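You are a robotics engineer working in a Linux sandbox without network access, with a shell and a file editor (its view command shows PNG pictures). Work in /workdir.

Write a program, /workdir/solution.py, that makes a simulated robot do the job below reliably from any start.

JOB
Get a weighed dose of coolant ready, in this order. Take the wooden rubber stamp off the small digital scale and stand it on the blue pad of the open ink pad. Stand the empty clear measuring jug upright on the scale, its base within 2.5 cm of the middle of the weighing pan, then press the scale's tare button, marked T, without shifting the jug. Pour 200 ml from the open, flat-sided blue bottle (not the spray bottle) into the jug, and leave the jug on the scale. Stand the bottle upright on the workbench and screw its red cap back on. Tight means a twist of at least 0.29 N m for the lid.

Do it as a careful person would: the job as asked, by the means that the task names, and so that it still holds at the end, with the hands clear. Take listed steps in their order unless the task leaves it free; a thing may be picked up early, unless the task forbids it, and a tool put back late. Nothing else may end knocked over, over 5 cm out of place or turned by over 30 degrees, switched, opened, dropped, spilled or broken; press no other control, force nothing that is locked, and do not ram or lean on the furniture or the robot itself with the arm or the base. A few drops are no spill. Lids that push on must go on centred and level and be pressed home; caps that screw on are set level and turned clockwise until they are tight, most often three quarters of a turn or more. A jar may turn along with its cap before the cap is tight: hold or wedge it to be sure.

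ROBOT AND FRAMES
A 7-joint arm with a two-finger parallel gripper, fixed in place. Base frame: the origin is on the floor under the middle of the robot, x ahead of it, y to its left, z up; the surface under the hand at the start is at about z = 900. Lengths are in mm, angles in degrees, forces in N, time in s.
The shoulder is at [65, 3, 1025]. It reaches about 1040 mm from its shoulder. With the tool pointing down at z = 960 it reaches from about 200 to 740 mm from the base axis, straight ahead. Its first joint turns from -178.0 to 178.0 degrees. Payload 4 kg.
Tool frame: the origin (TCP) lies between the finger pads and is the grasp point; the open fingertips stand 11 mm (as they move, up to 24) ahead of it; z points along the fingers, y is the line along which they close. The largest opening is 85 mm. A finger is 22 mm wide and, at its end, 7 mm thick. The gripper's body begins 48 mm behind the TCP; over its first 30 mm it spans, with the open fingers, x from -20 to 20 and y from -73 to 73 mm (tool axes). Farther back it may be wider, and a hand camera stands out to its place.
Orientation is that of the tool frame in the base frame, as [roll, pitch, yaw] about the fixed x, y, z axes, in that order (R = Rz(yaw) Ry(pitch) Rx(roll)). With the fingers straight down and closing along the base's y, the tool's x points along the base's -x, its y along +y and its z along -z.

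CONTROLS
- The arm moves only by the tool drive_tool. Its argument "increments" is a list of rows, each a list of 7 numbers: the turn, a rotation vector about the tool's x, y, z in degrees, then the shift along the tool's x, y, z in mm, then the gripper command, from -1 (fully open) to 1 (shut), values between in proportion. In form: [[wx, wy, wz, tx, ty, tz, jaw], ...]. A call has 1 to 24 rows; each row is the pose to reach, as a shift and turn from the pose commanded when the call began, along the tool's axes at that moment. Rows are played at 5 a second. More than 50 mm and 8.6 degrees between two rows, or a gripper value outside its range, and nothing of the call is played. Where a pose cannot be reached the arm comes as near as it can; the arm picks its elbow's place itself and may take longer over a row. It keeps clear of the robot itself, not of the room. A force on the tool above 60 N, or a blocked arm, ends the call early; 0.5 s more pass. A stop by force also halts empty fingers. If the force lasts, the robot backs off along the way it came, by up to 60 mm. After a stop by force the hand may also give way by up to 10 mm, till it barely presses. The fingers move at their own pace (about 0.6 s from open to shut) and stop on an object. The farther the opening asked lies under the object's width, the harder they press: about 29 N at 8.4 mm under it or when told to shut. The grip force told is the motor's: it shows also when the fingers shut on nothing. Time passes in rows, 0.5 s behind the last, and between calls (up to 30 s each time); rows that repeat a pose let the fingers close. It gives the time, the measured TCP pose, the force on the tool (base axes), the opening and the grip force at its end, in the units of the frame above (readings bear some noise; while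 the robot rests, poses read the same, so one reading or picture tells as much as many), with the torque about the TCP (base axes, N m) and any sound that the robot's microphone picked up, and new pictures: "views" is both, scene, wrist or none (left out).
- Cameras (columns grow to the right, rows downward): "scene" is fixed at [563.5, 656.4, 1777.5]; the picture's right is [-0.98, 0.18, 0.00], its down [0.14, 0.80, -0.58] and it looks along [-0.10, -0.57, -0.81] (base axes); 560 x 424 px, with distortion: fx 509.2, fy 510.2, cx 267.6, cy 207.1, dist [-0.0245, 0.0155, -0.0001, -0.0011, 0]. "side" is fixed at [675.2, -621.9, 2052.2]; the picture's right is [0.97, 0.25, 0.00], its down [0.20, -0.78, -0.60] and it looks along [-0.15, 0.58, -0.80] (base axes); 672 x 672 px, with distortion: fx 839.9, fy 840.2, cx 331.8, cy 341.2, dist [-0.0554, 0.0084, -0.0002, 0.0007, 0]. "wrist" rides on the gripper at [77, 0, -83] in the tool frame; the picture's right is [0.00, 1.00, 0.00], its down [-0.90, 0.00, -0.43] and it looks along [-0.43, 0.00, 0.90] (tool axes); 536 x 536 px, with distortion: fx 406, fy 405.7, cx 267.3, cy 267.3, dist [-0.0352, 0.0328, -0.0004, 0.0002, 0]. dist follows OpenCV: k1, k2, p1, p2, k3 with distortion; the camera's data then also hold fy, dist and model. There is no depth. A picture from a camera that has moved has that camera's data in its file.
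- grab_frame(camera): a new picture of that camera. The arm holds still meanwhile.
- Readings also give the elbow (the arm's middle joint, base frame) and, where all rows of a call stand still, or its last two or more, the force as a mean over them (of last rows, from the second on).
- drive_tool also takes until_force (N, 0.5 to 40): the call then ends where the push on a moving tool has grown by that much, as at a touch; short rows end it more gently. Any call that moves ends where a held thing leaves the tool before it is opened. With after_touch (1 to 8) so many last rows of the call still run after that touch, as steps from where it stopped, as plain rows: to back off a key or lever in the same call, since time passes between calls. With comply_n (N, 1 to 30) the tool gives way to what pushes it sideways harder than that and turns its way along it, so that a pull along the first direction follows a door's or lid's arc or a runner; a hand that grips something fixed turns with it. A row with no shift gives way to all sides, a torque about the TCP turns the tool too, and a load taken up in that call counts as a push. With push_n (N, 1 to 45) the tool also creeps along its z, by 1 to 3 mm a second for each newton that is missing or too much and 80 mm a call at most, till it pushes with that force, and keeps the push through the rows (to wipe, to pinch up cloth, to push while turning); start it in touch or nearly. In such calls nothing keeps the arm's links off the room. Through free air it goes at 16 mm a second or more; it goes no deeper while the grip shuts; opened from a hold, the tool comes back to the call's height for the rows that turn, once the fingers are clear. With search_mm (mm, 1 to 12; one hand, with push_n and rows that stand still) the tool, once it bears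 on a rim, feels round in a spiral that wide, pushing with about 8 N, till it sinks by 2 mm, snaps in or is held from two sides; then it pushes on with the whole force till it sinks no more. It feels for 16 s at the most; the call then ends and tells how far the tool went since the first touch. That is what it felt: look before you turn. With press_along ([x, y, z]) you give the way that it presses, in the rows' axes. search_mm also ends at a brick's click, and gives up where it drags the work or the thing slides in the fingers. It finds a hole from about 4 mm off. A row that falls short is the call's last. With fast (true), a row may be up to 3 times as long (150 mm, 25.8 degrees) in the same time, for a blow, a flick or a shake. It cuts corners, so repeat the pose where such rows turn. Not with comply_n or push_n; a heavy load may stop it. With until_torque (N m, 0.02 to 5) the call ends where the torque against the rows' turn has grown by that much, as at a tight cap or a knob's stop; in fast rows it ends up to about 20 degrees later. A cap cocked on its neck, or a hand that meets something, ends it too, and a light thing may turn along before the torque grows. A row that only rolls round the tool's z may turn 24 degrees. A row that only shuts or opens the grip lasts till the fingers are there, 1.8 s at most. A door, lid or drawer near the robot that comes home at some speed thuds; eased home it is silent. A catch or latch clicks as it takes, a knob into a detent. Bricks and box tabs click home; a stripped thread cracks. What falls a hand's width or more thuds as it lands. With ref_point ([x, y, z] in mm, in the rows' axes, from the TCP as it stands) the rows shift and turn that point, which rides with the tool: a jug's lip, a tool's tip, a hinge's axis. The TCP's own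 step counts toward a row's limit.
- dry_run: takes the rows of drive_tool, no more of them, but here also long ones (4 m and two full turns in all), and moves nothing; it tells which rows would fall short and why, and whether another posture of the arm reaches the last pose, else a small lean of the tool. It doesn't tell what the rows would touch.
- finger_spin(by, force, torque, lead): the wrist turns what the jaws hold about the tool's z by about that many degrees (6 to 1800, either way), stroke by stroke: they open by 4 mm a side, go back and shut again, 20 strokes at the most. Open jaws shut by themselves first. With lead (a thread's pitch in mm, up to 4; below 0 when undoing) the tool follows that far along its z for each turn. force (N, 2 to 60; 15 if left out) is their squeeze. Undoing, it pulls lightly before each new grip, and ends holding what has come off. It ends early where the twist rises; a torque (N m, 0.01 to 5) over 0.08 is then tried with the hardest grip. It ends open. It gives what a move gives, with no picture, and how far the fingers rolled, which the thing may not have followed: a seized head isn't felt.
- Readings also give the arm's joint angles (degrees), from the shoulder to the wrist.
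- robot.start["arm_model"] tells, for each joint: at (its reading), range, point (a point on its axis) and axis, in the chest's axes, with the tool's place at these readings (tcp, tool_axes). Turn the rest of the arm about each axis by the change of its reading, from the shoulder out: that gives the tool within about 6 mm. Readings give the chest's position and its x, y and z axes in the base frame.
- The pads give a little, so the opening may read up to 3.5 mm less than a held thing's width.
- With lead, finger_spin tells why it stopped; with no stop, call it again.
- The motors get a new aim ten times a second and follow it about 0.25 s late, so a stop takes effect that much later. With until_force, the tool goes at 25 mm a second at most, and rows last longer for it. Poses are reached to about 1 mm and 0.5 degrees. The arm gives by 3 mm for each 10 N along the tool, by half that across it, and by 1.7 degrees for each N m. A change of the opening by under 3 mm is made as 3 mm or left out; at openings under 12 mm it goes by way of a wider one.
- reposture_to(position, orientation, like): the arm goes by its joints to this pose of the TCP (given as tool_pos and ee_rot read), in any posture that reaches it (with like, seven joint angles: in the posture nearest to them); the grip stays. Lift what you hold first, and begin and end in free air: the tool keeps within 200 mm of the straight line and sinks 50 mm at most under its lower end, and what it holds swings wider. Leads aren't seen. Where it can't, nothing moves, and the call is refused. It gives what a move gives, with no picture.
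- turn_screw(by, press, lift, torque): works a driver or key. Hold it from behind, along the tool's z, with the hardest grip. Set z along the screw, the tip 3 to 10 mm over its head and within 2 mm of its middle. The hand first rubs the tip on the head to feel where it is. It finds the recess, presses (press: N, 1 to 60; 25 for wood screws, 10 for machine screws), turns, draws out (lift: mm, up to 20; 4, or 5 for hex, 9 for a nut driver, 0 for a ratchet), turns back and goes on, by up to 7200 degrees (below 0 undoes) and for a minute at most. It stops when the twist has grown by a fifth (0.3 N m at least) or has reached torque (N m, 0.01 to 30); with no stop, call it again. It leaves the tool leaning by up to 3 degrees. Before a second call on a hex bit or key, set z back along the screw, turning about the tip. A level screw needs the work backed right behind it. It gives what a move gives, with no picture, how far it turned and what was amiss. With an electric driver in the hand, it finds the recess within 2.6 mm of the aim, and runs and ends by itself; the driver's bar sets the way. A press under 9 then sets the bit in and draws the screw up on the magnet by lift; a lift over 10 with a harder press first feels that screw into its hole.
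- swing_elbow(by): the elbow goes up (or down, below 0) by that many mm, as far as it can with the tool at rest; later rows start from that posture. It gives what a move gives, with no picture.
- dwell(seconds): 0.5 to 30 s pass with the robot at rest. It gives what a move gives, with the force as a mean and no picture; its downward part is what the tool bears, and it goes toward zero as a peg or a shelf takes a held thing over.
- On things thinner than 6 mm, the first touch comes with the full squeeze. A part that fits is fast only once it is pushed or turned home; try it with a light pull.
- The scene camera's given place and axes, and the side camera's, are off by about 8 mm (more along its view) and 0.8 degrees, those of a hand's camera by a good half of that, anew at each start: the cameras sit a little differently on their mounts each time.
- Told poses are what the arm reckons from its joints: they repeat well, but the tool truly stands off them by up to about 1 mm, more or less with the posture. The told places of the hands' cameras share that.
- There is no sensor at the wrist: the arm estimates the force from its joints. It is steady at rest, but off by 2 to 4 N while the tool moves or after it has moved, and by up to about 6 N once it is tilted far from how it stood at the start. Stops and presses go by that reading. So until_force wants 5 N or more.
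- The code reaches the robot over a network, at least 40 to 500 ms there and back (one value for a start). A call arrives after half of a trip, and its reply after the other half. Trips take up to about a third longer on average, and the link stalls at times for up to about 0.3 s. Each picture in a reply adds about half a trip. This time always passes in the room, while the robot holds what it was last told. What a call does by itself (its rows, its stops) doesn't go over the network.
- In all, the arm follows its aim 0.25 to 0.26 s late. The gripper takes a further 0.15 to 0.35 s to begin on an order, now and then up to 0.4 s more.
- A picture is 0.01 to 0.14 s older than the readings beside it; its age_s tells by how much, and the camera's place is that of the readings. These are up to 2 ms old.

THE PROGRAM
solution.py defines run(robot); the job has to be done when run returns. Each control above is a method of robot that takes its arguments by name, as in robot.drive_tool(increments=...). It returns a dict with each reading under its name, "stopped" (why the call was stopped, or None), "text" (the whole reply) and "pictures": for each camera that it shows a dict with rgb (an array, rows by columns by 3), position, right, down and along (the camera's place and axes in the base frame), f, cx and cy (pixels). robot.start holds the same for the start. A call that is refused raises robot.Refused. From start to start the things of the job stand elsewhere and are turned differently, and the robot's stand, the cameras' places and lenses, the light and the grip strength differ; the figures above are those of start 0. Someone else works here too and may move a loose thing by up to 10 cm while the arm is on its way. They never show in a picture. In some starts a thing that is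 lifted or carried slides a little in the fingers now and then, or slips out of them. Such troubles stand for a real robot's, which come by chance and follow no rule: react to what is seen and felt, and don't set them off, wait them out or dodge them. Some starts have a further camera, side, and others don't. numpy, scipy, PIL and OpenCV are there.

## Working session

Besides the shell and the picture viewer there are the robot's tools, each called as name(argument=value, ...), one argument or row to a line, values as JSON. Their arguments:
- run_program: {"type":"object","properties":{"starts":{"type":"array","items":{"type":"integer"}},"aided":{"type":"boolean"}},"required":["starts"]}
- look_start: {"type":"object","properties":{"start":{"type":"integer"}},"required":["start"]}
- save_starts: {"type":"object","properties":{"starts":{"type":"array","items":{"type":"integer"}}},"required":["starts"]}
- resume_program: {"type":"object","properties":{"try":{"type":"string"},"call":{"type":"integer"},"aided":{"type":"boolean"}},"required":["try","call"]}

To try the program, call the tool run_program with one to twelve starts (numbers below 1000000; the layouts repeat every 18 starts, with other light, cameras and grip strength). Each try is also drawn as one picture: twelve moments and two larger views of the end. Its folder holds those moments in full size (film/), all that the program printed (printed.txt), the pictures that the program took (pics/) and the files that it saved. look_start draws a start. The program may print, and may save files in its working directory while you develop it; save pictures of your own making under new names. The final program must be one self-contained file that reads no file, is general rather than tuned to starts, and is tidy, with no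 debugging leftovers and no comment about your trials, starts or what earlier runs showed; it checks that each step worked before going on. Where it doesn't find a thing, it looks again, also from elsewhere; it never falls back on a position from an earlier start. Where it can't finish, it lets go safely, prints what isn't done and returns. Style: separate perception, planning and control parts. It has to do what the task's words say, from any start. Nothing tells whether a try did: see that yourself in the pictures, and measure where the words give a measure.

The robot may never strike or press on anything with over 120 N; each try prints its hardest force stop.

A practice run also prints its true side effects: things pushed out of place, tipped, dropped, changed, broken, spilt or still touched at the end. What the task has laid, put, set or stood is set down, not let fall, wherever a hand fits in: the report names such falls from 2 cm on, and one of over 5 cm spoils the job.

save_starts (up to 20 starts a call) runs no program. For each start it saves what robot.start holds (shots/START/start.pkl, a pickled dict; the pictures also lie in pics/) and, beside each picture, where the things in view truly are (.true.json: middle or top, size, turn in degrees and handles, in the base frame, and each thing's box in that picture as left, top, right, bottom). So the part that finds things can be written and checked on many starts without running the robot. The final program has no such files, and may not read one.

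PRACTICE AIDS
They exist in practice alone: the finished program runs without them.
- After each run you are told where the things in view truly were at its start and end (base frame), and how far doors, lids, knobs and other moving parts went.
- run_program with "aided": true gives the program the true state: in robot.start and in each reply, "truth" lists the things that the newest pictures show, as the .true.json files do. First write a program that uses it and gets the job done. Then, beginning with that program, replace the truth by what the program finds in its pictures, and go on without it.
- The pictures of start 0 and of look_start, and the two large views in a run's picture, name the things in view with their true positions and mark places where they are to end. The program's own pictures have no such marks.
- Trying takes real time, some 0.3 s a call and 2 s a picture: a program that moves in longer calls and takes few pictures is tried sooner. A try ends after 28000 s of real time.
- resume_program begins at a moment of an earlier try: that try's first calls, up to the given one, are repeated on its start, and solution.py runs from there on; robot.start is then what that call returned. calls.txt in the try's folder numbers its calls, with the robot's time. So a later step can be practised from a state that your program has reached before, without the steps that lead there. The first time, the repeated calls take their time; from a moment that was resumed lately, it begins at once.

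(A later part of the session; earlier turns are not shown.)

```bash
cd /workdir && sed -n 300,560p src/20_planning.py
```

```text
            measures.append((-np.degrees(np.arccos(np.clip(tools[..., 2, :3] @ upright, -1, 1))), -SAFE_TILT))
        fault = 0
        for value, wanted in measures:
            for end in (0, -1):
                wanted = np.minimum(wanted, value[:, [end]] + 0.4 * norm(trace - trace[:, [end]], axis=-1))
            fault = fault + np.maximum(wanted - value - 4, 0).max(1)
        return fault

    def route(self, start, goal, spheres, ignore=(), upright=None, floor=BENCH + 35):
        """The postures by which the arm gets from one posture to another, or None.

        `spheres` enclose the hand and its load; `upright` is a direction on the tool to keep up.
        """
        def lifted(joints, share):
            wrist = self.kinematics.forward(joints)[1][5]
            high = self.kinematics.overview(np.clip(self.kinematics.bearing_to(wrist), -85, 85))
            return joints + share * np.append((high - joints)[:6], 0)

        def judge(vias):
            stops = np.array([[start, *pair, goal] for pair in vias])
            faults = self._route_faults(stops, spheres, ignore, upright, floor)
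            return faults, 10 * faults + np.abs(np.diff(stops, axis=1)).max(2).sum(1)

        if not judge([[]])[0][0]:
            return [goal]
        vias = np.array([[lifted(start + part * (goal - start), a), lifted(goal + part * (start - goal), b)]
                         for part in (0, 0.3) for a, b in itertools.product((0.12, 0.3, 0.6, 1), repeat=2)])
        chance = np.random.default_rng(0)
        for spread in np.geomspace(16, 3, 14):
            faults, costs = judge(vias)
            if not faults.all():
                return [*vias[np.where(faults > 0, np.inf, costs).argmin()], goal]
            best = vias[np.argsort(costs)[:4]]
            vias = np.vstack([best[:1], best.mean(0) + chance.normal(0, spread, (31, 2, 7))])
        return None

    def _ranked(self, costs, keys, opening, ignore, least_room=5.0):
        """The options whose key frames the hand fits into and the arm reaches, best first."""
        slack = self.kinematics.slack(self.kinematics.postures(keys)).max(-1).min(-1)
        room = np.full(len(keys), -np.inf)
        room[slack > 2] = self.sweep(keys[slack > 2], hand_spheres(opening), ignore).min(-1, initial=99)
        total = np.asarray(costs) + 1.5 * np.maximum(25 - room, 0) + 1.5 * np.maximum(15 - slack, 0)
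        return [i for i in np.argsort(total) if room[i] > least_room]

    def viewpoint(self, point, joints, distance, swing=0.0, ignore=()):
        """A posture from which the hand's camera has a free view of a point, or None."""
        heading = self.kinematics.bearing_to(point) + swing
        options = list(itertools.product(range(-80, 81, 20), (10, 22, 35, 50, 65), (1, 0.8)))
        tools = np.array([hand(heading + yaw, lean) for yaw, lean, _ in options])
        for tool, (_, _, share) in zip(tools, options):
            tool[:3, 3] = point - apply(tool @ WRIST_CAMERA, share * distance * np.array([0, -0.12, 1]))
        costs = [0.2 * abs(yaw) + 0.4 * abs(lean - 25) + 60 * (1 - share) for yaw, lean, share in options]
        for i in self._ranked(costs, tools[:, None], OPEN, (), 2 * ROOM):
            sight = np.linspace(point, apply(tools[i], WRIST_CAMERA[:3, 3]), 12)[2:]
            posture = self.posture_for([tools[i]], joints)
            if posture is not None and self.room(sight, 0.0, ignore) > 15:
                return posture
        return None

    # ---- carrying

    def _way_out(self, name, grip, spheres, start):
        """Frames that bring a standing thing out from under or beside its neighbours."""
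        low, best = shift(z=9) @ start, (-np.inf, [])
        ignore = (name, "scale", "pad") if start[2, 3] > BENCH + 5 else (name,)
        for reach, angle in [(0, 0), *itertools.product((50, 100, 150), range(0, 360, 24))]:
            out = shift(*reach * turn("z", angle)[:3, 0]) @ low
            slide = self.sweep(fill_path([low, out], 15) @ grip, spheres, ignore)
            rise = self.sweep(fill_path([out, shift(z=70) @ out], 15) @ grip, spheres, ignore).min()
            if not reach and rise > 15:
                return []
            merit = (min(rise, ROOM) + 3 * min(slide.min() - min(slide[0], ROOM), 0)
                     + 0.5 * np.minimum(slide[:4], ROOM).mean() - 0.03 * reach)
            best = max(best, (merit, [low, out] if reach else []), key=lambda pair: pair[0])
        return best[1]

    def _ways(self, name, grip, spheres, start, end):
        """Free ways, short and low ones first, for a held thing from `start` to `end` in the air."""
        out = self._way_out(name, grip, spheres, start)
        start = out[-1] if out else start
        across = unit(np.cross(UP, end[:3, 3] - start[:3, 3]))
        choices = itertools.product((55, 110, 180, 260), (0.5, 0.25, 0.75), (0, 70, -70, 150, -150, 240, -240))
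        for height, share, offset in sorted(choices, key=lambda c: 1.3 * c[0] + abs(c[2])):
            up = at_height(start, max(BENCH + height, start[2, 3] + 35))
            over = at_height(end, max(BENCH + height, end[2, 3]))
            via = at_height(shift(*offset * across) @ blend(up, over, [share])[0], max(up[2, 3], over[2, 3]))
            straight = not offset and abs(over[2, 3] - up[2, 3]) < 35
            if straight and share != 0.5:
                continue
            way = [up] + [via] * (not straight) + [over] + [end] * bool(over[2, 3] > end[2, 3] + 1)
            rise = self.sweep(fill_path([start, up]) @ grip, spheres, (name,))
            room = self.sweep(fill_path(way) @ grip, spheres, (name,))
            if rise.min() > min(rise[0], 10) - 3 and room.min() > 5 and stays_clear(room, ROOM):
                yield out + way

    def carry(self, name, grip, width, start, end, joints, before, after):
        """A posture and a way for a held thing, between these keys of the tool, or None.

        With no keys before, the thing is in the hand already and the posture is `joints`.
        """
        for way in itertools.islice(self._ways(name, grip, laden_spheres(name, grip, width), start, end), 6):
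            keys = [*(way @ grip), *after]
            if len(before):
                posture = self.posture_for([*before, *keys], joints, (name,))
            else:
                posture = joints if self.can_follow(joints, [start @ grip, *keys], (name,)) else None
            if posture is not None:
                return posture, way
        return None

    def transfer(self, name, options, opening, joints, above):
        """The best plan for one of the options (cost, grip, goal) to move a thing, or None."""
        start = self.places[name]
        costs, grips, goals = (np.array(column) for column in zip(*options))
        keys = np.stack([start @ grips @ shift(z=-HOVER), start @ grips, shift(z=above) @ goals @ grips,
                         goals @ grips, goals @ grips @ shift(z=-RETREAT)], 1)
        for i in self._ranked(costs, keys, opening, (name,))[:30]:
            if self.posture_for(keys[i], joints, (name,)) is not None:
                found = self.carry(name, grips[i], WIDTHS[name], start, shift(z=above) @ goals[i],
                                   joints, keys[i, :2], keys[i, 3:])
                if found:
                    return Plan(found[0], opening, WIDTHS[name], grips[i], lead_in(grips[i]), [*found[1], goals[i]])
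        return None

    # ---- the steps of the job

    def stamp_to_pad(self, joints):
        """Take the stamp by its knob, and stand it lengthwise on the pad."""
        start, options = self.places["stamp"], []
        for flip in (0, 180):
            goal = self.places["pad"] @ standing((0, 0, PAD_HEIGHT), flip)
            for yaw, lean in itertools.product(range(0, 360, 15), (0, 12, 24, 36, 45)):
                grip = shift(z=KNOB_HEIGHT) @ hand(yaw, lean) @ shift(z=-3)
                options.append((0.6 * lean + 0.1 * apart(start, goal)[1] + self._awkward(goal @ grip), grip, goal))
        return self.transfer("stamp", options, 65.0, joints, above=70.0)

    def jug_to_scale(self, joints):
        """Pinch the jug's rim clear of handle and spout; stand it with the handle off the keys."""
        start, options = self.places["jug"], []
        turns = {0, 35, -35, round(np.clip(wrap(yaw_of(start) - yaw_of(self.places["scale"])), -50, 50))}
        for place, facing, lean in itertools.product((45, 60, 75, 90, 105, 120, 135), (90, -90), (0, 12, 24, 35)):
            for side, handle in itertools.product((1, -1), turns):
                grip = (turn("z", side * place) @ shift(JUG_RADIUS - 2, 0, JUG_HEIGHT - 15) @ turn("y", 4)
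                        @ hand(facing, lean) @ shift(z=-6))
                goal = self.places["scale"] @ standing((0, 0, PAN_HEIGHT), handle)
                cost = 0.4 * lean + 0.2 * abs(place - 90) + 0.3 * abs(handle) + self._awkward(start @ grip)
                options.append((cost, grip, goal))
        return self.transfer("jug", options, 42.0, joints, above=45.0)

    def bottle_to(self, goal, joints):
        """Take the bottle by its neck from above, and stand it at the goal."""
        start, options = self.places["bottle"], []
        for end, yaw, lean in itertools.product((goal, goal @ turn("z", 180)), range(0, 360, 15), (0, 12, 24)):
            grip = shift(z=NECK_HEIGHT + 5) @ hand(yaw, lean) @ shift(z=-8)
            options.append((lean + 0.1 * apart(start, end)[1] + self._awkward(start @ grip), grip, end))
        return self.transfer("bottle", options, 65.0, joints, above=35.0)

    def lift_cap(self, joints):
        """Take the cap squarely from above, and lift it."""
        start = self.places["cap"]
        grips = np.array([shift(z=CAP_GRIP) @ hand(yaw) for yaw in range(0, 360, 10)])
        keys = np.stack([start @ grips @ shift(z=-share * HOVER) for share in (1, 0.5, 0.25, 0)], 1)
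        for i in self._ranked([self._awkward(tool) for tool in keys[:, 0]], keys, 62.0, ("cap",)):
            posture = self.posture_for(keys[i], joints, ("cap",))
            if posture is not None:
                return Plan(posture, 62.0, WIDTHS["cap"], grips[i], lead_in(grips[i]), [shift(z=HOVER) @ start])
        return None

    def capping_posture(self, above):
        """The hand upright over the bottle's neck, its wrist wound back for a long turn, or None."""
        point = apply(self.places["bottle"], (0, 0, CAP_SEAT + CAP_GRIP + above))
        heading = self.kinematics.bearing_to(point)
        choice = self.kinematics.postures(shift(*point) @ hand(heading + 165))
        choice = choice[self.kinematics.slack(choice) > 1]
        return choice[norm(choice - self.kinematics.overview(heading), axis=1).argmin()] if len(choice) else None

    def _awkward(self, tool):
        """A small cost for a hand that is turned with its camera toward the robot."""
        return 0.05 * abs(wrap(yaw_of(tool) - self.kinematics.bearing_to(tool[:3, 3])))

    def press(self, joints):
        """A posture, and the frame on the scale in which the shut fingers touch the tare button."""
        away = bearing(BUTTON)
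        options = list(itertools.product(range(0, 360, 20), (0, 45, -45, 80, -80), (2, 7, 12, 18)))
        touches = np.array([shift(*BUTTON) @ turn("z", away + way) @ turn("y", lean) @ hand(yaw) @ shift(z=-24)
                            for yaw, way, lean in options])
        tools = self.places["scale"] @ touches
        keys = np.stack([tools @ shift(z=-HOVER), tools @ shift(z=-HOVER / 2), tools], 1)
        costs = [option[2] + 2 * self._awkward(tool) for option, tool in zip(options, tools)]
        for i in self._ranked(costs, keys, 0.0, ("scale",), 12.0):
            posture = self.posture_for(keys[i], joints)
            if posture is not None:
                return Plan(posture, 0.0, 0.0, touches[i], lead_in(touches[i]), [])
        return None

    def _suits_capping(self, spots):
        """Whether an upright hand can work above these spots, with room for a bottle to turn."""
        tools = np.array([shift(*spot) @ shift(z=CAP_SEAT + 70) @ hand(self.kinematics.bearing_to(spot))
                          for spot in spots])
        column = spots[:, None] + np.outer([10, 70, 140], UP)
        return ((self.kinematics.slack(self.kinematics.postures(tools)).max(-1) > 6)
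                & (self.room(column, 0.0, ("bottle",)) > 72)
                & (norm(spots - self.places["cap"][:3, 3], axis=1) > 110))

    def _pouring_postures(self):
        """The postures from which the arm can tip the bottle, each with merit, side and last tilt."""
        for side in (1, -1):
            arc = PourArc(self.places["scale"], self.places["jug"], BODY_GRIP, side)
            for last in np.arange(LAST_TILT, 79, -3):
                tools = arc.frames(SAFE_TILT, last) @ BODY_GRIP
                traces, merits = self._traces(tools, ("bottle",))
                if len(traces) and self.sweep(tools, hand_spheres(BODY_WIDTH), ("bottle",)).min() > 10:
                    yield from ((trace[0], merit + last, side, last) for trace, merit in zip(traces, merits))
                    break

    def pours_from(self, bottles, costs):
        """Pours, best first, for those frames of the bottle at which the hand can take its body."""
        keys = np.array(bottles)[:, None] @ np.array([*BODY_LEAD, BODY_GRIP])
        pouring = list(self._pouring_postures())
        spheres = laden_spheres("bottle", BODY_GRIP, BODY_WIDTH)
        for i in self._ranked(costs, keys, OPEN, ("bottle",), 15.0)[:20]:
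            lifted = shift(z=110) @ bottles[i]
            taking = zip(*self._traces([*keys[i], lifted @ BODY_GRIP], ("bottle",)))
            pairs = sorted(itertools.product(taking, pouring),
                           key=lambda pair: 0.15 * norm(pair[0][0][-1] - pair[1][0]) - pair[0][1] - pair[1][1])
            for (trace, _), (posture, _, side, last) in pairs[:1]:
                route = self.route(trace[-1], posture, spheres, ("bottle",), BODY_GRIP[2, :3])
                if route:
                    plan = Plan(trace[0], OPEN, BODY_WIDTH, BODY_GRIP, BODY_LEAD, [lifted])
                    yield Pour(bottles[i], plan, route, side, last)

    def pour(self):
        """A pour that takes the bottle where it stands, or None."""
        bottle = self.places["bottle"]
        if not self._suits_capping(bottle[None, :3, 3])[0]:
            return None
        return next(self.pours_from([bottle, bottle @ turn("z", 180)], [0, 0]), None)

    def restand_bottle(self, is_bare, joints):
        """A plan that stands the bottle where it can be poured from and capped, or None."""
        here = self.places["bottle"]
        steps = np.arange(-400, 401, 25.0)
        spots = here[:3, 3] + [(x, y, 0) for x in steps for y in steps]
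        spots = spots[[is_bare(spot, 70) for spot in spots]]
        for wobble in ring(8, 0, count=4):
            spots = spots[self._suits_capping(spots + wobble)] if len(spots) else spots
        spots = spots[np.argsort(norm(spots - here[:3, 3], axis=1))[:40]]
        goals = [standing(spot, yaw) for spot in spots for yaw in range(0, 360, 15)]
        costs = [0.04 * apart(here, goal)[0] for goal in goals]
        for pour in self.pours_from(goals, costs) if goals else ():
            plan = self.bottle_to(pour.bottle, joints)
            if plan is not None:
                return plan
        return None
```

```bash
cd /workdir && cat src/30_control.py src/40_job.py
```

```text
# ======================================================================================
# Control
# ======================================================================================

class Setback(Exception):
    """Something went wrong that a new attempt at the step may mend."""


def need(value, trouble):
    if value is None or value is False or value is np.False_:
        raise Setback(trouble)
    return value


class Arm:
    """The robot's controls in terms of frames, with the latest readings."""

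    MOST_ROWS = 24

    def __init__(self, robot, kinematics):
        self.robot, self.kinematics = robot, kinematics
        self.jaw = -1.0
        self._note(robot.start)

    def _note(self, reply):
        self.tool = shift(*reply["tool_pos"])
        self.tool[:3, :3] = Rotation.from_euler("xyz", reply["ee_rot"], degrees=True).as_matrix()
        self.joints = np.array(reply["joint angles"], float)
        self.gap, self.squeeze = reply["finger_gap"], reply["finger_force"]
        self.force, self.moment = np.array(reply["wrist_force"]), np.array(reply["moment"])
        self.clock, self.stopped, self.text = reply["clock"], reply.get("stopped"), reply.get("text", "")
        self.pictures = reply.get("pictures", {})

    def picture(self, camera):
        return self.robot.grab_frame(camera=camera)["pictures"][camera]

    def wait(self, seconds):
        self._note(self.robot.dwell(seconds=seconds))

    def drive(self, path, **options):
        """Play the frames of a path as the rows of one call."""
        steps = inv(self.tool) @ np.array(path)
        turns = Rotation.from_matrix(steps[:, :3, :3]).as_rotvec(degrees=True)
        self._play(np.column_stack([turns, steps[:, :3, 3]]), **options)

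    def _play(self, rows, **options):
        increments = [[*map(float, row), self.jaw] for row in rows]
        self._note(self.robot.drive_tool(increments=increments, **options))

    def move(self, *keys, pace=1.0):
        """Go through these frames along straight lines, easing in and out of each."""
        keys = list(keys)
        while keys:
            rows = []
            while keys:
                here = rows[-1] if rows else self.tool
                leg = fill_path([here, keys[0]], 31 * pace, 5.4 * pace, eased=True)[1:]
                if len(leg) > self.MOST_ROWS:
                    keys.insert(0, blend(here, keys[0], [0.5])[0])
                elif len(rows) + len(leg) > self.MOST_ROWS:
                    break
                else:
                    rows.extend(leg)
                    keys.pop(0)
            self.drive(rows)
            distance, angle = apart(self.tool, rows[-1])
            need(not self.stopped, f"the arm was stopped ({self.stopped})")
            need(distance < 10 and angle < 4, "the arm fell short of its way")

    def feel(self, key, force, mm=5.0, **options):
        """Go straight toward a frame, and tell whether the hand touched something first."""
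        distance, _ = apart(self.tool, key)
        self.drive(fill_path([self.tool, key], max(mm, distance / 23.5), 5)[1:], until_force=force, **options)
        return self.stopped is not None

    def roll(self, degrees, step, **options):
        """Turn about the tool's own axis; clockwise from above for a hand that points down."""
        angles = np.linspace(0, degrees, 1 + int(np.clip(np.ceil(abs(degrees) / step), 1, self.MOST_ROWS)))[1:]
        self._play([[0, 0, angle, 0, 0, 0] for angle in angles], **options)

    def hold_still(self, rows, **options):
        self._play(np.zeros((rows, 6)), **options)

    def grip(self, opening):
        jaw = float(1 - 2 * opening / OPEN)
        if jaw != self.jaw:
            self.jaw = jaw
            self.hold_still(2)

    def repose(self, joints):
        """Go to a posture along a straight line in the joints."""
        count = max(1, int(np.ceil(np.abs(joints - self.joints)[:6].max() / 60)))
        for posture in np.linspace(self.joints, joints, count + 1)[1:]:
            tool = self.kinematics.forward(posture)[0]
            angles = Rotation.from_matrix(tool[:3, :3]).as_euler("xyz", degrees=True)
            try:
                self._note(self.robot.reposture_to(position=tool[:3, 3].tolist(), orientation=angles.tolist(),
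                                                   like=posture.tolist()))
            except self.robot.Refused:
                self.move(*self.kinematics.forward(np.linspace(self.joints, posture, 5)[1:])[0])
            need(not self.stopped, f"the arm was stopped ({self.stopped})")
            need(np.abs(self.joints - posture).max() < 45, "the arm took another posture than planned")

class Job:
    """The steps of the job. Each looks before it acts, checks its result and can be done anew."""

    def __init__(self, robot):
        self.kinematics = Kinematics(robot.start["chest position"])
        self.arm = Arm(robot, self.kinematics)
        self.eyes = Eyes()
        self.fixed_cameras = [name for name in robot.start["pictures"] if name != "wrist"]
        self.places = {}            # the frame of each thing, as last seen
        self.doubtful = set()       # things that may not be there any more
        self.planner = Planner(self.kinematics, self.places)
        self.held = None            # the name of the thing in the hand
        self.trail = []             # frames of the tool, by which a held thing came
        self.way_in = []            # frames of the tool, by which the hand came up to a thing

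    # ---- looking

    def look(self):
        return self.eyes.hand_view(self.arm.picture("wrist"), self.arm.tool, self.arm.gap)

    def travel(self, posture, spheres=None, **options):
        spheres = hand_spheres(self.arm.gap) if spheres is None else spheres
        route = self.planner.route(self.arm.joints, posture, spheres, **options)
        for stop in need(route, "there is no free way for the arm"):
            self.arm.repose(stop)

    def look_round(self):
        heading = np.clip(self.kinematics.bearing_to(self.arm.tool[:3, 3]), -70, 70)
        self.travel(self.kinematics.overview(heading), floor=BENCH + 450)
        views = []
        for heading in np.linspace(70, -70, 5) * (1 if heading > 0 else -1):
            self.arm.repose(self.kinematics.overview(heading))
            views.append(self.look())
        return views

    def look_at(self, name, distance, swing=0.0, height=40.0):
        point = apply(self.places[name], (0, 0, height))
        posture = self.planner.viewpoint(point, self.arm.joints, distance, swing, (name, "stamp"))
        self.travel(need(posture, f"there is no view of the {name}"))
        return self.look()

    def survey(self):
        self.arm.grip(OPEN)
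        views = self.look_round()
        self.places.update(self.eyes.find_all(views))
        views += [self.look_at("scale", 400, swing) for swing in (-55, 55)]
        self.eyes.calibrate(views)
        self.places.update(self.eyes.find_all(views))

    def confirm(self, name, slack=12.0, view=None):
        """Check in a new picture that a thing is still in its place, and note just where."""
        found = self.eyes.fit(name, [view or self.look()], self.places[name])
        self.doubtful.add(name)
        need(found, f"the {name} is no longer where it was")
        distance, angle = apart(found, self.places[name])
        self.places[name] = found
        need(distance < slack and angle < slack, f"the {name} has moved")
        self.doubtful.discard(name)

    def locate(self, name):
        views = []
        for distance, swing in ((420, 0), (450, 50), (450, -50)):
            views.append(self.look_at(name, distance, swing))
            found = self.eyes.find(name, views, self.places[name])
            if found is not None:
                self.places[name] = found
                self.doubtful.discard(name)
                return
        raise Setback(f"the {name} is not to be seen")

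    # ---- handling

    def come_up(self, name, plan):
        """Bring the hand before a thing, looking at each stop that the thing is still there."""
        self.arm.grip(plan.opening)
        self.travel(plan.posture)
        for number, lead in enumerate(plan.lead):
            if number:
                self.arm.move(self.places[name] @ lead)
            self.way_in.append(self.arm.tool)
            self.confirm(name)

    def check_hold(self, width):
        need(abs(self.arm.gap - width) < 4.5, f"the {self.held} is not in the fingers as it should be")

    def take(self, name, plan):
        self.come_up(name, plan)
        self.doubtful.add(name)
        need(not self.arm.feel(self.places[name] @ plan.grip, 9), f"the hand met something at the {name}")
        self.arm.grip(0)
        self.held, self.trail = name, [self.arm.tool]
        self.check_hold(plan.width)

    def carry(self, keys, width, pace=0.8):
        for key in keys:
            self.arm.move(key, pace=pace)
            self.trail.append(self.arm.tool)
            self.check_hold(width)

    def set_down(self, tool, opening):
        """Lower the held thing till it stands, with the tool about at this frame, and let go."""
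        self.arm.move(shift(z=min(28, self.arm.tool[2, 3] - tool[2, 3])) @ tool, pace=0.8)
        need(self.arm.feel(shift(z=-14) @ tool, 5, 2.5), f"the {self.held} found nothing to stand on")
        self.release(opening)

    def release(self, opening):
        self.arm.grip(opening)
        self.held, self.trail = None, []

    def back_out(self):
        way, self.way_in = self.way_in[::-1], []
        self.arm.move(*way)

    def transfer(self, name, plan, onto=None):
        """Move a thing by a plan, and see where it stands then."""
        self.take(name, plan)
        self.carry(plan.way[:-1] @ plan.grip, plan.width)
        goal = plan.way[-1]
        if onto:
            on_it = inv(self.places[onto]) @ goal
            self.confirm(onto)
            goal = self.places[onto] @ on_it
        self.set_down(goal @ plan.grip, plan.opening)
        self.places[name] = goal
        self.way_in = [self.arm.tool @ shift(z=-RETREAT)]
        self.back_out()
        self.confirm(name)

    def recover(self):
        """Put back what is held, and bring the hand into the open."""
        if self.held and self.arm.gap < 2.5:
            self.way_in = [shift(z=30) @ self.arm.tool @ shift(z=-RETREAT)]
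            self.release(50)
        elif self.held:
            if len(self.trail) > 1:
                self.arm.move(*self.trail[:0:-1], pace=0.8)
                self.set_down(self.trail[0], min(OPEN, self.arm.gap + 32))
            self.release(min(OPEN, self.arm.gap + 32))
        self.back_out()
        self.arm.grip(OPEN)

    # ---- the steps

    def move_stamp(self):
        if not stamp_is_on_pad(self.places):
            self.transfer("stamp", need(self.planner.stamp_to_pad(self.arm.joints), "the pad is out of reach"), "pad")
            need(stamp_is_on_pad(self.places), "the stamp is not squarely on the pad")

    def move_jug(self):
        if not jug_is_on_pan(self.places):
            self.transfer("jug", need(self.planner.jug_to_scale(self.arm.joints), "the jug is out of reach"), "scale")
            need(jug_is_on_pan(self.places), "the jug is not in the middle of the pan")

    def tare(self):
        plan = need(self.planner.press(self.arm.joints), "the tare button is out of reach")
        self.come_up("scale", plan)
        need(self.arm.feel(self.places["scale"] @ plan.grip @ shift(z=9), 6, 2.5), "the fingers missed the button")
        self.back_out()
        self.arm.grip(OPEN)
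        self.look()

    def pour(self):
        pour = self.planner.pour()
        if pour is None:
            plan = self.planner.restand_bottle(self.eyes.is_bare, self.arm.joints)
            self.transfer("bottle", need(plan, "there is no room to take the bottle"))
            pour = need(self.planner.pour(), "there is no room to take the bottle")
        self.places["bottle"] = pour.bottle
        self.take("bottle", pour.plan)
        self.carry(pour.plan.way @ BODY_GRIP, BODY_WIDTH, pace=0.6)
        self.look()
        came_by = [self.arm.joints]
        for stop in pour.route:
            self.arm.repose(stop)
            came_by.append(self.arm.joints)
        self.look()
        arc = PourArc(self.places["scale"], self.places["jug"], BODY_GRIP, pour.side)
        self.dose(arc, pour)
        for stop in came_by[::-1]:
            self.arm.repose(stop)
        self.set_down(self.trail[0], OPEN)
        self.back_out()
        self.confirm("bottle")

    def put_cap_on(self):
        plan = need(self.planner.lift_cap(self.arm.joints), "the cap is out of reach")
        self.take("cap", plan)
        self.carry(plan.way @ plan.grip, plan.width)
        self.travel(need(self.planner.capping_posture(42), "the neck is out of reach"), laden_spheres("cap", plan.grip, plan.width), ignore=("cap",))
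        self.confirm("bottle")
        seat = standing(apply(self.places["bottle"], (0, 0, CAP_SEAT + 29)), 0) @ hand(yaw_of(self.arm.tool))
        self.arm.move(shift(z=22) @ seat)
        self.look()
        need(self.arm.feel(shift(z=-8) @ seat, 6, 2.0), "the cap missed the neck")
        self.look()
        push = float(0.88 * self.arm.squeeze)
        self.arm.hold_still(3, push_n=push)
        for _ in range(4):
            self.arm.roll(80, 12, push_n=push, until_torque=0.33)
            self.look()
            if self.arm.stopped:
                break
        self.arm.roll(20, 5, push_n=push)
        self.look()
        self.arm.drive([self.arm.tool @ shift(z=-0.3 * push)])
        self.release(OPEN)
        self.way_in = [self.arm.tool @ shift(z=-45)]
        self.back_out()
        self.look()

    def attempt(self, step, tries=5):
        for _ in range(tries):
            try:
                for name in sorted(self.doubtful):
                    self.locate(name)
                step()
                return True
            except Setback as setback:
                print(f"Setback: {setback}.")
                self.recover()
        return False


def stamp_is_on_pad(places):
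    foot = apply(inv(places["pad"]) @ places["stamp"], slab(62, 32, 1, 0))
    return bool((np.abs(foot[:, :2]) < (47, 28)).all())


def jug_is_on_pan(places):
    return bool(norm((places["jug"] - places["scale"])[:2, 3]) < 13)


def run(robot):
    job = Job(robot)
    for step in (job.survey, job.move_stamp, job.move_jug, job.tare, job.pour, job.put_cap_on):
        if not job.attempt(step):
            print("Not done", step.__name__)
            return
```

```bash
cd /workdir && cat dev/build.sh dev/rec.py dev/stub.py dev/weigh.py dev/fake.py dev/logs.py dev/world.py dev/truth.py; cat tmp/t4.py tmp/t5.py tmp/t7.py; ls runs
```

```text
#!/bin/bash
# usage: build.sh [dev parts...]
cd /workdir; cat src/*.py > solution.py
for p in "$@"; do cat dev/$p.py >> solution.py; done
python -m py_compile solution.py && wc -l solution.py; rm -rf __pycache__


# ---------------------------------------------------------------- dev recorder
import pickle as _pk, sys as _sys, time as _time, traceback as _tb
np.set_printoptions(precision=1, suppress=True, linewidth=200)
class Rec:
    def __init__(s, robot):
        s.r = robot; s.start = robot.start; s.Refused = robot.Refused; s.log = []; s.T = {}; s.last = robot.start; s.f = open('trace.txt', 'w')
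        s.note('start', {}, robot.start)
    def note(s, name, kw, rep):
        t = rep.get('truth')
        if t:
            for x in (t['things'] if isinstance(t, dict) else t): s.T[x['name']] = x
        if 'tool_pos' in rep: s.last = rep
        fr = _sys._getframe(); st = []
        while fr: st.append(fr.f_code.co_name); fr = fr.f_back
        st = [x for x in st[2:][::-1] if x[0] not in '<_' and x not in ('run', 'main', 'attempt', 'picture')]
        e = dict(name=name, where='/'.join(st), kw=kw, T=dict(s.T), rep={k: v for k, v in s.last.items() if k not in ('pictures', 'truth')}, taken=rep.get('taken'))
        e['pics'] = {c: {**p, 'rgb': cv2.imencode('.png', p['rgb'], [cv2.IMWRITE_PNG_COMPRESSION, 0])[1]} for c, p in (rep.get('pictures') or {}).items()}
        J = globals().get('JOB')
        if J is not None and hasattr(J, 'places'): e['places'] = dict(J.places)
        s.log.append(e)
        r = s.last
        if name == 'grab_frame': line = '      picture ' + kw['camera']
        else:
            extra = [l[:150] for l in rep.get('text', '').split('\n') if l.split(':')[0] not in ('clock', 'tool_pos', 'ee_rot', 'wrist_force', 'moment', 'finger_gap', 'finger_force', 'joint angles', 'elbow', 'chest position', 'chest axes', 'mean force') and not l.startswith('joints allow')]
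            line = f"{r['clock']:.1f} {name[:6]} p{r['tool_pos']} F{r['wrist_force']} Mz{r['moment'][2]} gap {r['finger_gap']}/{r['finger_force']} q{[round(x) for x in r['joint angles']]} {extra or ''}"
        if 'like' in kw: line += ' miss %.0f' % np.abs(np.subtract(kw['like'], r['joint angles'])).max()
        print(len(s.log) - 1, e['where'], line, file=s.f, flush=True)
    def __getattr__(s, name):
        f = getattr(s.r, name)
        def call(**kw):
            try: rep = f(**kw)
            except s.Refused as x:
                print('REFUSED', name, x, np.round(kw.get('like',0)), file=s.f, flush=True); raise
            s.note(name, kw, rep); return rep
        return call
_init = Job.__init__
def _new_init(self, robot):
    global JOB
    JOB = self; _init(self, robot)
Job.__init__ = _new_init
_run = run
def run(robot):
    global REC
    REC = Rec(robot); t = _time.time()
    try: globals().get('dev_run', _run)(REC)
    except Exception: _tb.print_exc(file=_sys.stdout)
    finally:
        _pk.dump(REC.log, open('log.pkl', 'wb')); print('calls', len(REC.log), 'pictures', sum(len(e['pics']) for e in REC.log), 'clock', REC.last['clock'], 'real', round(_time.time() - t), 'cpu', round(_time.process_time()))


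# ---------------------------------------------------------------- dev: truth in place of perception
def _places():
    T = REC.T; P = {}
    def foot(t): return [t['centre'][0],t['centre'][1],t['foot_top_z'][0]]
    if 'bench scale pan' in T: t=T['bench scale pan']; P['scale']=standing([*t['top'][:2],900],t['yaw']+90)
    if 'rubber stamp' in T: t=T['rubber stamp']; P['stamp']=standing(foot(t),t['yaw'])
    if 'ink' in T: t=T['ink']; P['pad']=standing([*t['top'][:2],900],t['yaw'])
    if 'measuring jug' in T: t=T['measuring jug']; P['jug']=standing(foot(t),t['yaw'])@shift(-14)
    if 'coolant bottle' in T: t=T['coolant bottle']; P['bottle']=standing(foot(t),t['yaw'])
    if 'lid' in T: t=T['lid']; P['cap']=standing(foot(t),0)
    if 'folder bending handle' in T:
        t=T['folder bending handle']; a=t['axis']; P['folder']=standing([*t['handles'][0][:2],900],np.degrees(np.arctan2(a[1],a[0]))-90)
        P['spray']=P['folder']@shift(568,-660)
    return P
class Eyes:
    def hand_view(s,*a): return 1
    def find_all(s,v): return _places()
    def calibrate(s,v): pass
    def fit(s,name,v,guess):
        f=_places()[name]
        if name in('stamp','pad','bottle') and apart(f,guess)[1]>90: f=f@turn('z',180)
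        d=apart(f,guess)
        if d[0]>3 or d[1]>3: print('  ',REC.last['clock'],name,'off by',(f-guess)[:3,3],round(d[1]))
        return f
    find=fit
    def is_bare(s,p,r):
        x,y,_=apply(inv(_places()['folder']),p)+[-138,490,0]; return x-r>-152 and y-r>-170
def _dose(self,arc,pour):
    self.arm.move(*(arc.frames(SAFE_TILT,42)[1::2]@BODY_GRIP)); self.look(); self.arm.move(arc.frame(SAFE_TILT)@BODY_GRIP)
Job.dose=_dose
_carry=Job.carry
def _carry2(self,keys,width,pace=.8):
    for k in keys:
        try: _carry(self,[k],width,pace)
        finally:
            self.look(); t=REC.T[dict(stamp='rubber stamp',jug='measuring jug',bottle='coolant bottle',cap='lid')[self.held]]
            print('    held',self.held,REC.last['clock'],apply(inv(self.arm.tool),t['centre']),'tilt',t['tilt'],'dyaw',round(wrap(t['yaw']-yaw_of(self.arm.tool))),'foot',t['foot_top_z'][0],'gap',self.arm.gap,self.arm.squeeze)
Job.carry=_carry2
def dev_run(robot):
    job=Job(robot)
    def weigh():
        home=job.places['bottle']
        plan=need(job.planner.bottle_to(standing(apply(job.places['scale'],(10,0,18)),yaw_of(home)),job.arm.joints),'no plan')
        job.take('bottle',plan); job.carry(plan.way[:-1]@plan.grip,plan.width)
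        trail=job.trail; job.set_down(plan.way[-1]@plan.grip,60); job.arm.wait(1)
        job.arm.picture('side' if 'side' in job.fixed_cameras else 'scene'); job.look()
        job.arm.grip(0); job.held='bottle'; job.trail=trail; job.recover()
    for step in (job.survey, job.move_stamp, weigh, job.move_jug, job.tare, job.pour, job.put_cap_on):
        print(step.__name__,job.arm.clock)
        if not job.attempt(step,3) and step is not weigh: print('Not done'); return
"""kinematic stand-in for the robot, to catch errors before a real try"""
import sys; sys.path.insert(0,'/workdir/dev')
from world import *; from truth import *
import os
ns={}; exec(compile(open('/workdir/solution.py').read(),'solution.py','exec'),ns); globals().update({k:v for k,v in ns.items() if k not in('start','truth')})
class Fake:
    class Refused(Exception): pass
    def __init__(s,n,P=None):
        st=start(n); s.K=Kinematics(st['chest position']); s.q=np.array(st['joint angles']); s.P=P or full(truth(n),ns); s.gap=85; s.held=None; s.t=0; s.start=s.rep(); s.start['pictures']={'wrist':0,'scene':0}; s.worst=(999,)
    def tool(s): return s.K.forward(s.q)[0]
    def rep(s,stopped=None):
        T=s.tool()
        if s.held: s.P[s.held]=T@s.g
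        return {'tool_pos':T[:3,3],'ee_rot':Rotation.from_matrix(T[:3,:3]).as_euler('xyz',degrees=True),'joint angles':s.q,'finger_gap':s.gap,'finger_force':29,'wrist_force':[0,0,0],'moment':[0,0,0.4],'clock':s.t,'stopped':stopped,'text':'click','chest position':[0,0,1024.8]}
    def check(s,trace,what):
        pl=Planner(s.K,s.P); T=s.K.forward(trace)[0]
        if what=='repose':
            sp=laden_spheres(s.held,inv(s.g),s.gap) if s.held else hand_spheres(s.gap)
            a,b=pl.sweep(T,sp,(s.held,)),pl.arm_room(trace,(s.held,)); s.worst=min(s.worst,(round(a.min()),'hand',int(a.argmin()),round(s.t)),(round(b.min()),'arm',int(b.argmin()),round(s.t),str(trace[b.argmin()].round())))
    def grab_frame(s,camera): return {'pictures':{camera:0}}
    def dwell(s,seconds): s.t+=seconds; return s.rep()
    def reposture_to(s,position,orientation,like):
        if os.environ.get('V'): print('   ',round(s.t),np.round(like),np.round(position))
        s.check(np.linspace(s.q,like,30),'repose'); s.t+=np.abs(s.q-like).max()/20+1; s.q=np.array(like); return s.rep()
    def drive_tool(s,increments,**kw):
        R=np.array(increments); assert 1<=len(R)<=24
        T=s.tool(); path=np.array([T@nudge([*r[3:6],*r[:3]]) for r in R]); stop=None
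        for a,b,r in zip([T,*path],path,R):
            d,an=apart(a,b); assert d<=50 and an<=(8.6 if np.abs(r[[0,1,3,4,5]]).max()>0 else 24),(d,an)
        if 'until_force' in kw and R[0,6]==1: path=path[:-4]; stop='touch'
        if 'until_torque' in kw and s.q[6]<0: stop='torque'
        tr,k=s.K.track(s.q[None],np.concatenate([path,path[-1:]])); s.q=np.clip(tr[0,-1],s.K.LOW,s.K.HIGH); s.t+=.2*len(R)+.7
        if s.K.slack(tr).min()<0: print('   slack',s.K.slack(tr).min().round(1),tr[0,s.K.slack(tr).argmin()].round(),s.t)
        want=(1-R[-1,6])*42.5
        if want==0 and s.gap>0 and not s.held:
            s.gap=0; T=s.tool()
            for n in('stamp','jug','bottle','cap'):
                if Planner(s.K,{n:s.P[n]}).room(apply(T,[[0,0,12.]]),0)<6: s.held=n; s.g=inv(T)@s.P[n]; s.gap=57 if n=='bottle' and T[2,3]<1050 else WIDTHS[n]
        elif want>0:
            if s.held and s.held!='cap':
                f=s.P[s.held]; s.P[s.held]=at_height(f,min((900,914,918),key=lambda z:abs(z-4-f[2,3])))
            s.held=None; s.gap=want
        return s.rep(stop)
if __name__=='__main__':
    os.chdir('/workdir/tmp'); ns['Job'].carry=ns['_carry']
    for n in [int(a) for a in sys.argv[1:]] or range(18):
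        f=Fake(n); ns['_places']=lambda:dict(f.P)
        class R: last={'clock':0}
        ns['REC']=R
        print('==',n); ns.get('dev_run',ns['_run'])(f); print('time',round(f.t),'worst',f.worst)
import pickle,cv2,sys,glob,numpy as np
sys.path.insert(0,'/workdir/dev')
from world import *
np.set_printoptions(precision=1,suppress=True,linewidth=200)
def load(run):
    L=pickle.load(open(f'/workdir/runs/{run}/log.pkl','rb')); return L
def pic(e,c='wrist'):
    p=dict(e['pics'][c]); p['rgb']=cv2.imdecode(p['rgb'],1); return p
def save(name,rgb): cv2.imwrite(f'/workdir/tmp/{name}.png',np.ascontiguousarray(rgb[...,::-1]))
def montage(name,ims,cols,w,labels=None):
    t=[]
    for i,im in enumerate(ims):
        im=cv2.resize(im,(w,int(w*ims[0].shape[0]/ims[0].shape[1])),interpolation=cv2.INTER_AREA if w<im.shape[1] else cv2.INTER_CUBIC)
        if im.ndim==2: im=np.dstack([im]*3)
        im=np.ascontiguousarray(im)
        if labels: cv2.putText(im,str(labels[i]),(2,12),0,.42,(255,255,0),1)
        t.append(im)
    t+=[t[0]*0]*(-len(t)%cols)
    save(name,np.vstack([np.hstack(t[i:i+cols]) for i in range(0,len(t),cols)]))
def project(p,pts):
    R=np.array([p['right'],p['down'],p['along']]); K=np.array([[p['f'],0,p['cx']],[0,p['fy'],p['cy']],[0,0,1]])
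    q=(np.atleast_2d(pts)-p['position'])@R.T
    return cv2.projectPoints(q,np.zeros(3),np.zeros(3),K,np.array(p['dist']))[0][:,0]
"""true places for a start, as the program's frames"""
import sys; sys.path.insert(0,'/workdir/dev')
import numpy as np
def places_from(T,ns):
    standing,shift,apply=ns['standing'],ns['shift'],ns['apply']
    P={}
    def foot(t): return [t['centre'][0],t['centre'][1],t['foot_top_z'][0]]
    if 'bench scale pan' in T: t=T['bench scale pan']; P['scale']=standing([*t['top'][:2],900],t['yaw']+90)
    elif 'bench scale' in T: t=T['bench scale']; P['scale']=standing(foot(t),t['yaw']+90)@shift(18)
    if 'rubber stamp' in T: t=T['rubber stamp']; P['stamp']=standing(foot(t),t['yaw'])
    if 'ink' in T: t=T['ink']; P['pad']=standing([*t['top'][:2],900],t['yaw'])
    if 'measuring jug' in T: t=T['measuring jug']; P['jug']=standing(foot(t),t['yaw'])@shift(-14)
    if 'coolant bottle' in T: t=T['coolant bottle']; P['bottle']=standing(foot(t),t['yaw'])
    if 'lid' in T: t=T['lid']; P['cap']=standing(foot(t),0)
    if 'folder bending handle' in T:
        t=T['folder bending handle']; a=t['axis']; P['folder']=standing([*t['handles'][0][:2],900],np.degrees(np.arctan2(a[1],a[0]))-90)
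    return P
def full(T,ns):
    P=places_from(T,ns); S=P['scale']; shift=ns['shift']
    P.setdefault('cap',S@shift(-84,340)); P.setdefault('folder',S@shift(-138,490)); P['spray']=S@shift(390,-154); P.setdefault('stamp',S@shift(0,0,18))
    return P
def lib(*parts):
    ns={}
    import glob
    for f in sorted(glob.glob('/workdir/src/*.py')):
        if not parts or any(p in f for p in parts): exec(compile(open(f).read(),f,'exec'),ns)
    return ns
import json,glob,pickle,sys
import numpy as np
def truth(s):
    T={}
    for c in ['scene','wrist','side']:
        try: d=json.load(open(f'/workdir/shots/{s}/pics/000_{c}.true.json'))
        except: continue
        for t in d['things']: T[t['name']]=t
    return T
def start(s): return pickle.load(open(f'/workdir/shots/{s}/start.pkl','rb'))
if __name__=='__main__':
  allo={}
  for s in range(18):
    T=truth(s); st=start(s)
    p=np.array(T['bench scale pan']['top'][:2]); a=T['bench scale pan']['yaw']+90
    c,sn=np.cos(np.radians(a)),np.sin(np.radians(a)); R=np.array([[c,-sn],[sn,c]])
    f=lambda q:tuple(int(round(x)) for x in R.T@(np.array(q[:2])-p))
    g=lambda n:(f(T[n].get('centre',T[n].get('top'))),int(T[n].get('yaw',a)-a),int(np.hypot(*T[n].get('centre',T[n].get('top'))[:2]))) if n in T else None
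    print(s,'a',int(a),'base',f([0,0]),'pan r',int(np.hypot(*p)),'bottle',g('coolant bottle'),'jug',g('measuring jug'),'ink',g('ink'),'lid',g('lid'), 'tcp',f(st['tool_pos']),int(st['tool_pos'][2]))
    for n in T:
        if n not in('coolant bottle','measuring jug','ink'):
            t=T[n]
            allo.setdefault(n,set()).add((g(n)[:2],tuple(t.get('size',())),tuple(t.get('foot_top_z',())),tuple((f(h),h[2]) for h in t.get('handles',[])),(f(t['pivot']),t['pivot'][2]) if 'pivot' in t else None))
  for n,v in allo.items(): print(n,list(v)[:2])
import sys,time; sys.path.insert(0,'/workdir/dev')
from logs import *
ns=lib(); globals().update({k:v for k,v in ns.items() if k not in('load',)}); np.set_printoptions(precision=2)
ims=[]
for s in range(1,7):
    L=load(f'012_start{s}'); ey=Eyes(); t=time.time()
    ey.take_in([pic(e) for i,e in enumerate(L) if ('survey' in e['where'] and e['pics']) or i==0]); ok=ey.calibrate()
    print(s)
    P=full(L[17]['T'],ns)
    for name in LOOKS:
        t=time.time(); r=ey.search(name,ey.overviews,(300,0,918 if name=='stamp' else 900),900)
        print('   ',name,[(round(float(sc),2),int(norm((f-P[name])[:3,3])),round(wrap(yaw_of(f)-yaw_of(P[name]),LOOKS[name].period or 1))) for f,sc in r[:5]],(r[0][0]-P[name])[:2,3] if r else None,round(time.time()-t,1))
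    if s in(2,3):
        for g in (85,65,42,0):
            e=[e for e in L if 'wrist' in e['pics'] and abs(e['rep']['finger_gap']-g)<2][-1 if g<85 else 1]; p=pic(e); v=ey.hand_view(p,g); im=p['rgb'].copy(); im[cv2.morphologyEx(v.clear,cv2.MORPH_GRADIENT,np.ones((3,3)))>0]=(255,0,0); ims.append(im[250:])
montage('m',ims,4,360)
import sys,time; sys.path.insert(0,'/workdir/dev')
from logs import *
ns=lib(); globals().update({k:v for k,v in ns.items() if k not in('load',)}); np.set_printoptions(precision=1)
R={}; rng=np.random.default_rng(0)
for s in range(1,7):
    L=load(f'012_start{s}'); ey=Eyes()
    ey.calibrate([pic(e) for i,e in enumerate(L) if ('survey' in e['where'] and e['pics']) or i==0]); prev=None;k=0; print(ey.info)
    for i,e in enumerate(L):
        w=e['where'].replace('dev_run/','').replace('transfer/','').replace('/look','').replace('/confirm','.c').replace('/come_up','')
        if 'wrist' not in e['pics'] or 'survey' in w or i==0: continue
        k=k+1 if w==prev else 0; prev=w
        P=full(e['T'],ns); gap=e['rep']['finger_gap']; tool=View(pic(e)).told@inv(WRIST_CAMERA); held=None
        if w=='move_stamp/take.c': names=['stamp']
        elif w=='move_stamp.c': names,held=(['pad'],'stamp') if gap<40 else (['stamp','pad'],None)
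        elif w=='move_jug/take.c': names=['jug']
        elif w=='move_jug.c': names=['scale'] if gap<20 else ['jug','scale']
        elif w in('tare.c','tare'): names=['scale','jug']
        elif w in('pour/take.c','weigh/take.c','pour.c'): names=['bottle']; w=('neck' if gap<70 else 'body')+w[-7:][:4]; k=int(tool[2,3]>1210)+int(tool[2,3]>1150)+int(tool[2,3]>1050)
        elif w=='put_cap_on/take.c': names=['cap']
        elif w=='put_cap_on.c' or (w=='put_cap_on' and 1150<tool[2,3]<1162): names,held=['bottle'],'cap'
        else: continue
        load_=None if not held else apply(inv(tool)@P[held],np.vstack(LOOKS[held].body)*[1.1,1.1,1])
        v=ey.hand_view(pic(e),gap,load_)
        for n in names:
            m=Matcher(LOOKS[n],[v]); f,sc=m.refine(P[n]@standing([*rng.normal(0,3,2),0],rng.normal(0,2))); ts=m.tone_share(apply(f,m.looks.probes)[None])[0]
            neg=[]
            for t in range(8):
                g,s2=m.refine(shift(*turn('z',t*45+rng.uniform(0,45))[:3,0]*rng.uniform(30,100))@P[n])
                if norm((g-P[n])[:3,3])>8 and m.tone_share(apply(g,m.looks.probes)[None])[0]>.3: neg.append(s2)
            R.setdefault((w,k,n),[]).append((norm((f-P[n])[:2,3]),abs(wrap(yaw_of(f)-yaw_of(P[n]))) if n!='cap' else 0,sc,max(neg+[0]),ts))
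for k,v in R.items():
    v=np.array(v); print(k,'err',v[:,0],'yaw',v[:,1].max().round(1),'score',(v[:,2]*100).astype(int),'neg',(v[:,3]*100).astype(int),'tone',v[:,4].min().round(2))
import sys,time; sys.path.insert(0,'/workdir/dev')
from logs import *; import cam0
ns=lib(); globals().update({k:v for k,v in ns.items() if k not in('load',)}); np.set_printoptions(precision=2)
D=[]
def rect(v,p,S,k=4):
    u,w=np.meshgrid(-(np.arange(72*k)-36*k+.5)/k,-(np.arange(32*k)-16*k+.5)/k)
    return cv2.remap(p['rgb'],v.project(apply(S,np.stack([w,u,0*u],-1)+DISPLAY)),None,cv2.INTER_CUBIC)
x=np.load('tmp/cal0.npy')[:6]
S8=cam0.load('008')
for i,t in zip(range(16,26),(0,0,0,6,7,22,37,78,83,118)):
    c=S8[i]; v=View(c); v.frame=v.told@nudge(x); D.append((t,rect(v,c,places_from(c['T'],ns)['scale']),v.mm_per_pixel(places_from(c['T'],ns)['scale'][:3,3])))
for s in range(1,7):
    L=load(f'012_start{s}'); ey=Eyes(); ey.calibrate([pic(e) for i,e in enumerate(L) if ('survey' in e['where'] and e['pics']) or i==0])
    for key,k,t in(('move_stamp/transfer/take/come_up/confirm/look',1,45),('tare/come_up/confirm/look',1,160),('tare/look',0,0),('weigh/look',3,951)):
        e=[e for e in L if e['where'].endswith(key)][k]; p=pic(e); v=ey.hand_view(p,e['rep']['finger_gap']); S=places_from(e['T'],ns)['scale']; S=Matcher(LOOKS['scale'],[v]).refine(S)[0]
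        D.append((t,rect(v,p,S),v.mm_per_pixel(apply(S,DISPLAY))))
    e=[e for e in L if e['where'].endswith('weigh') and e['pics']][0]; p=pic(e,'side')
pickle.dump(D,open('tmp/disp.pkl','wb'))
montage('m',[d[1] for d in D],6,250,[f'{i}:{d[0]} {d[2]:.2f}' for i,d in enumerate(D)])
002_start0
003_start0
004_start0
005_start0
006_start0
007_start0
008_start0
009_start0
010_start0
011_start1
011_start2
011_start3
012_start1
012_start2
012_start3
012_start4
012_start5
012_start6
```

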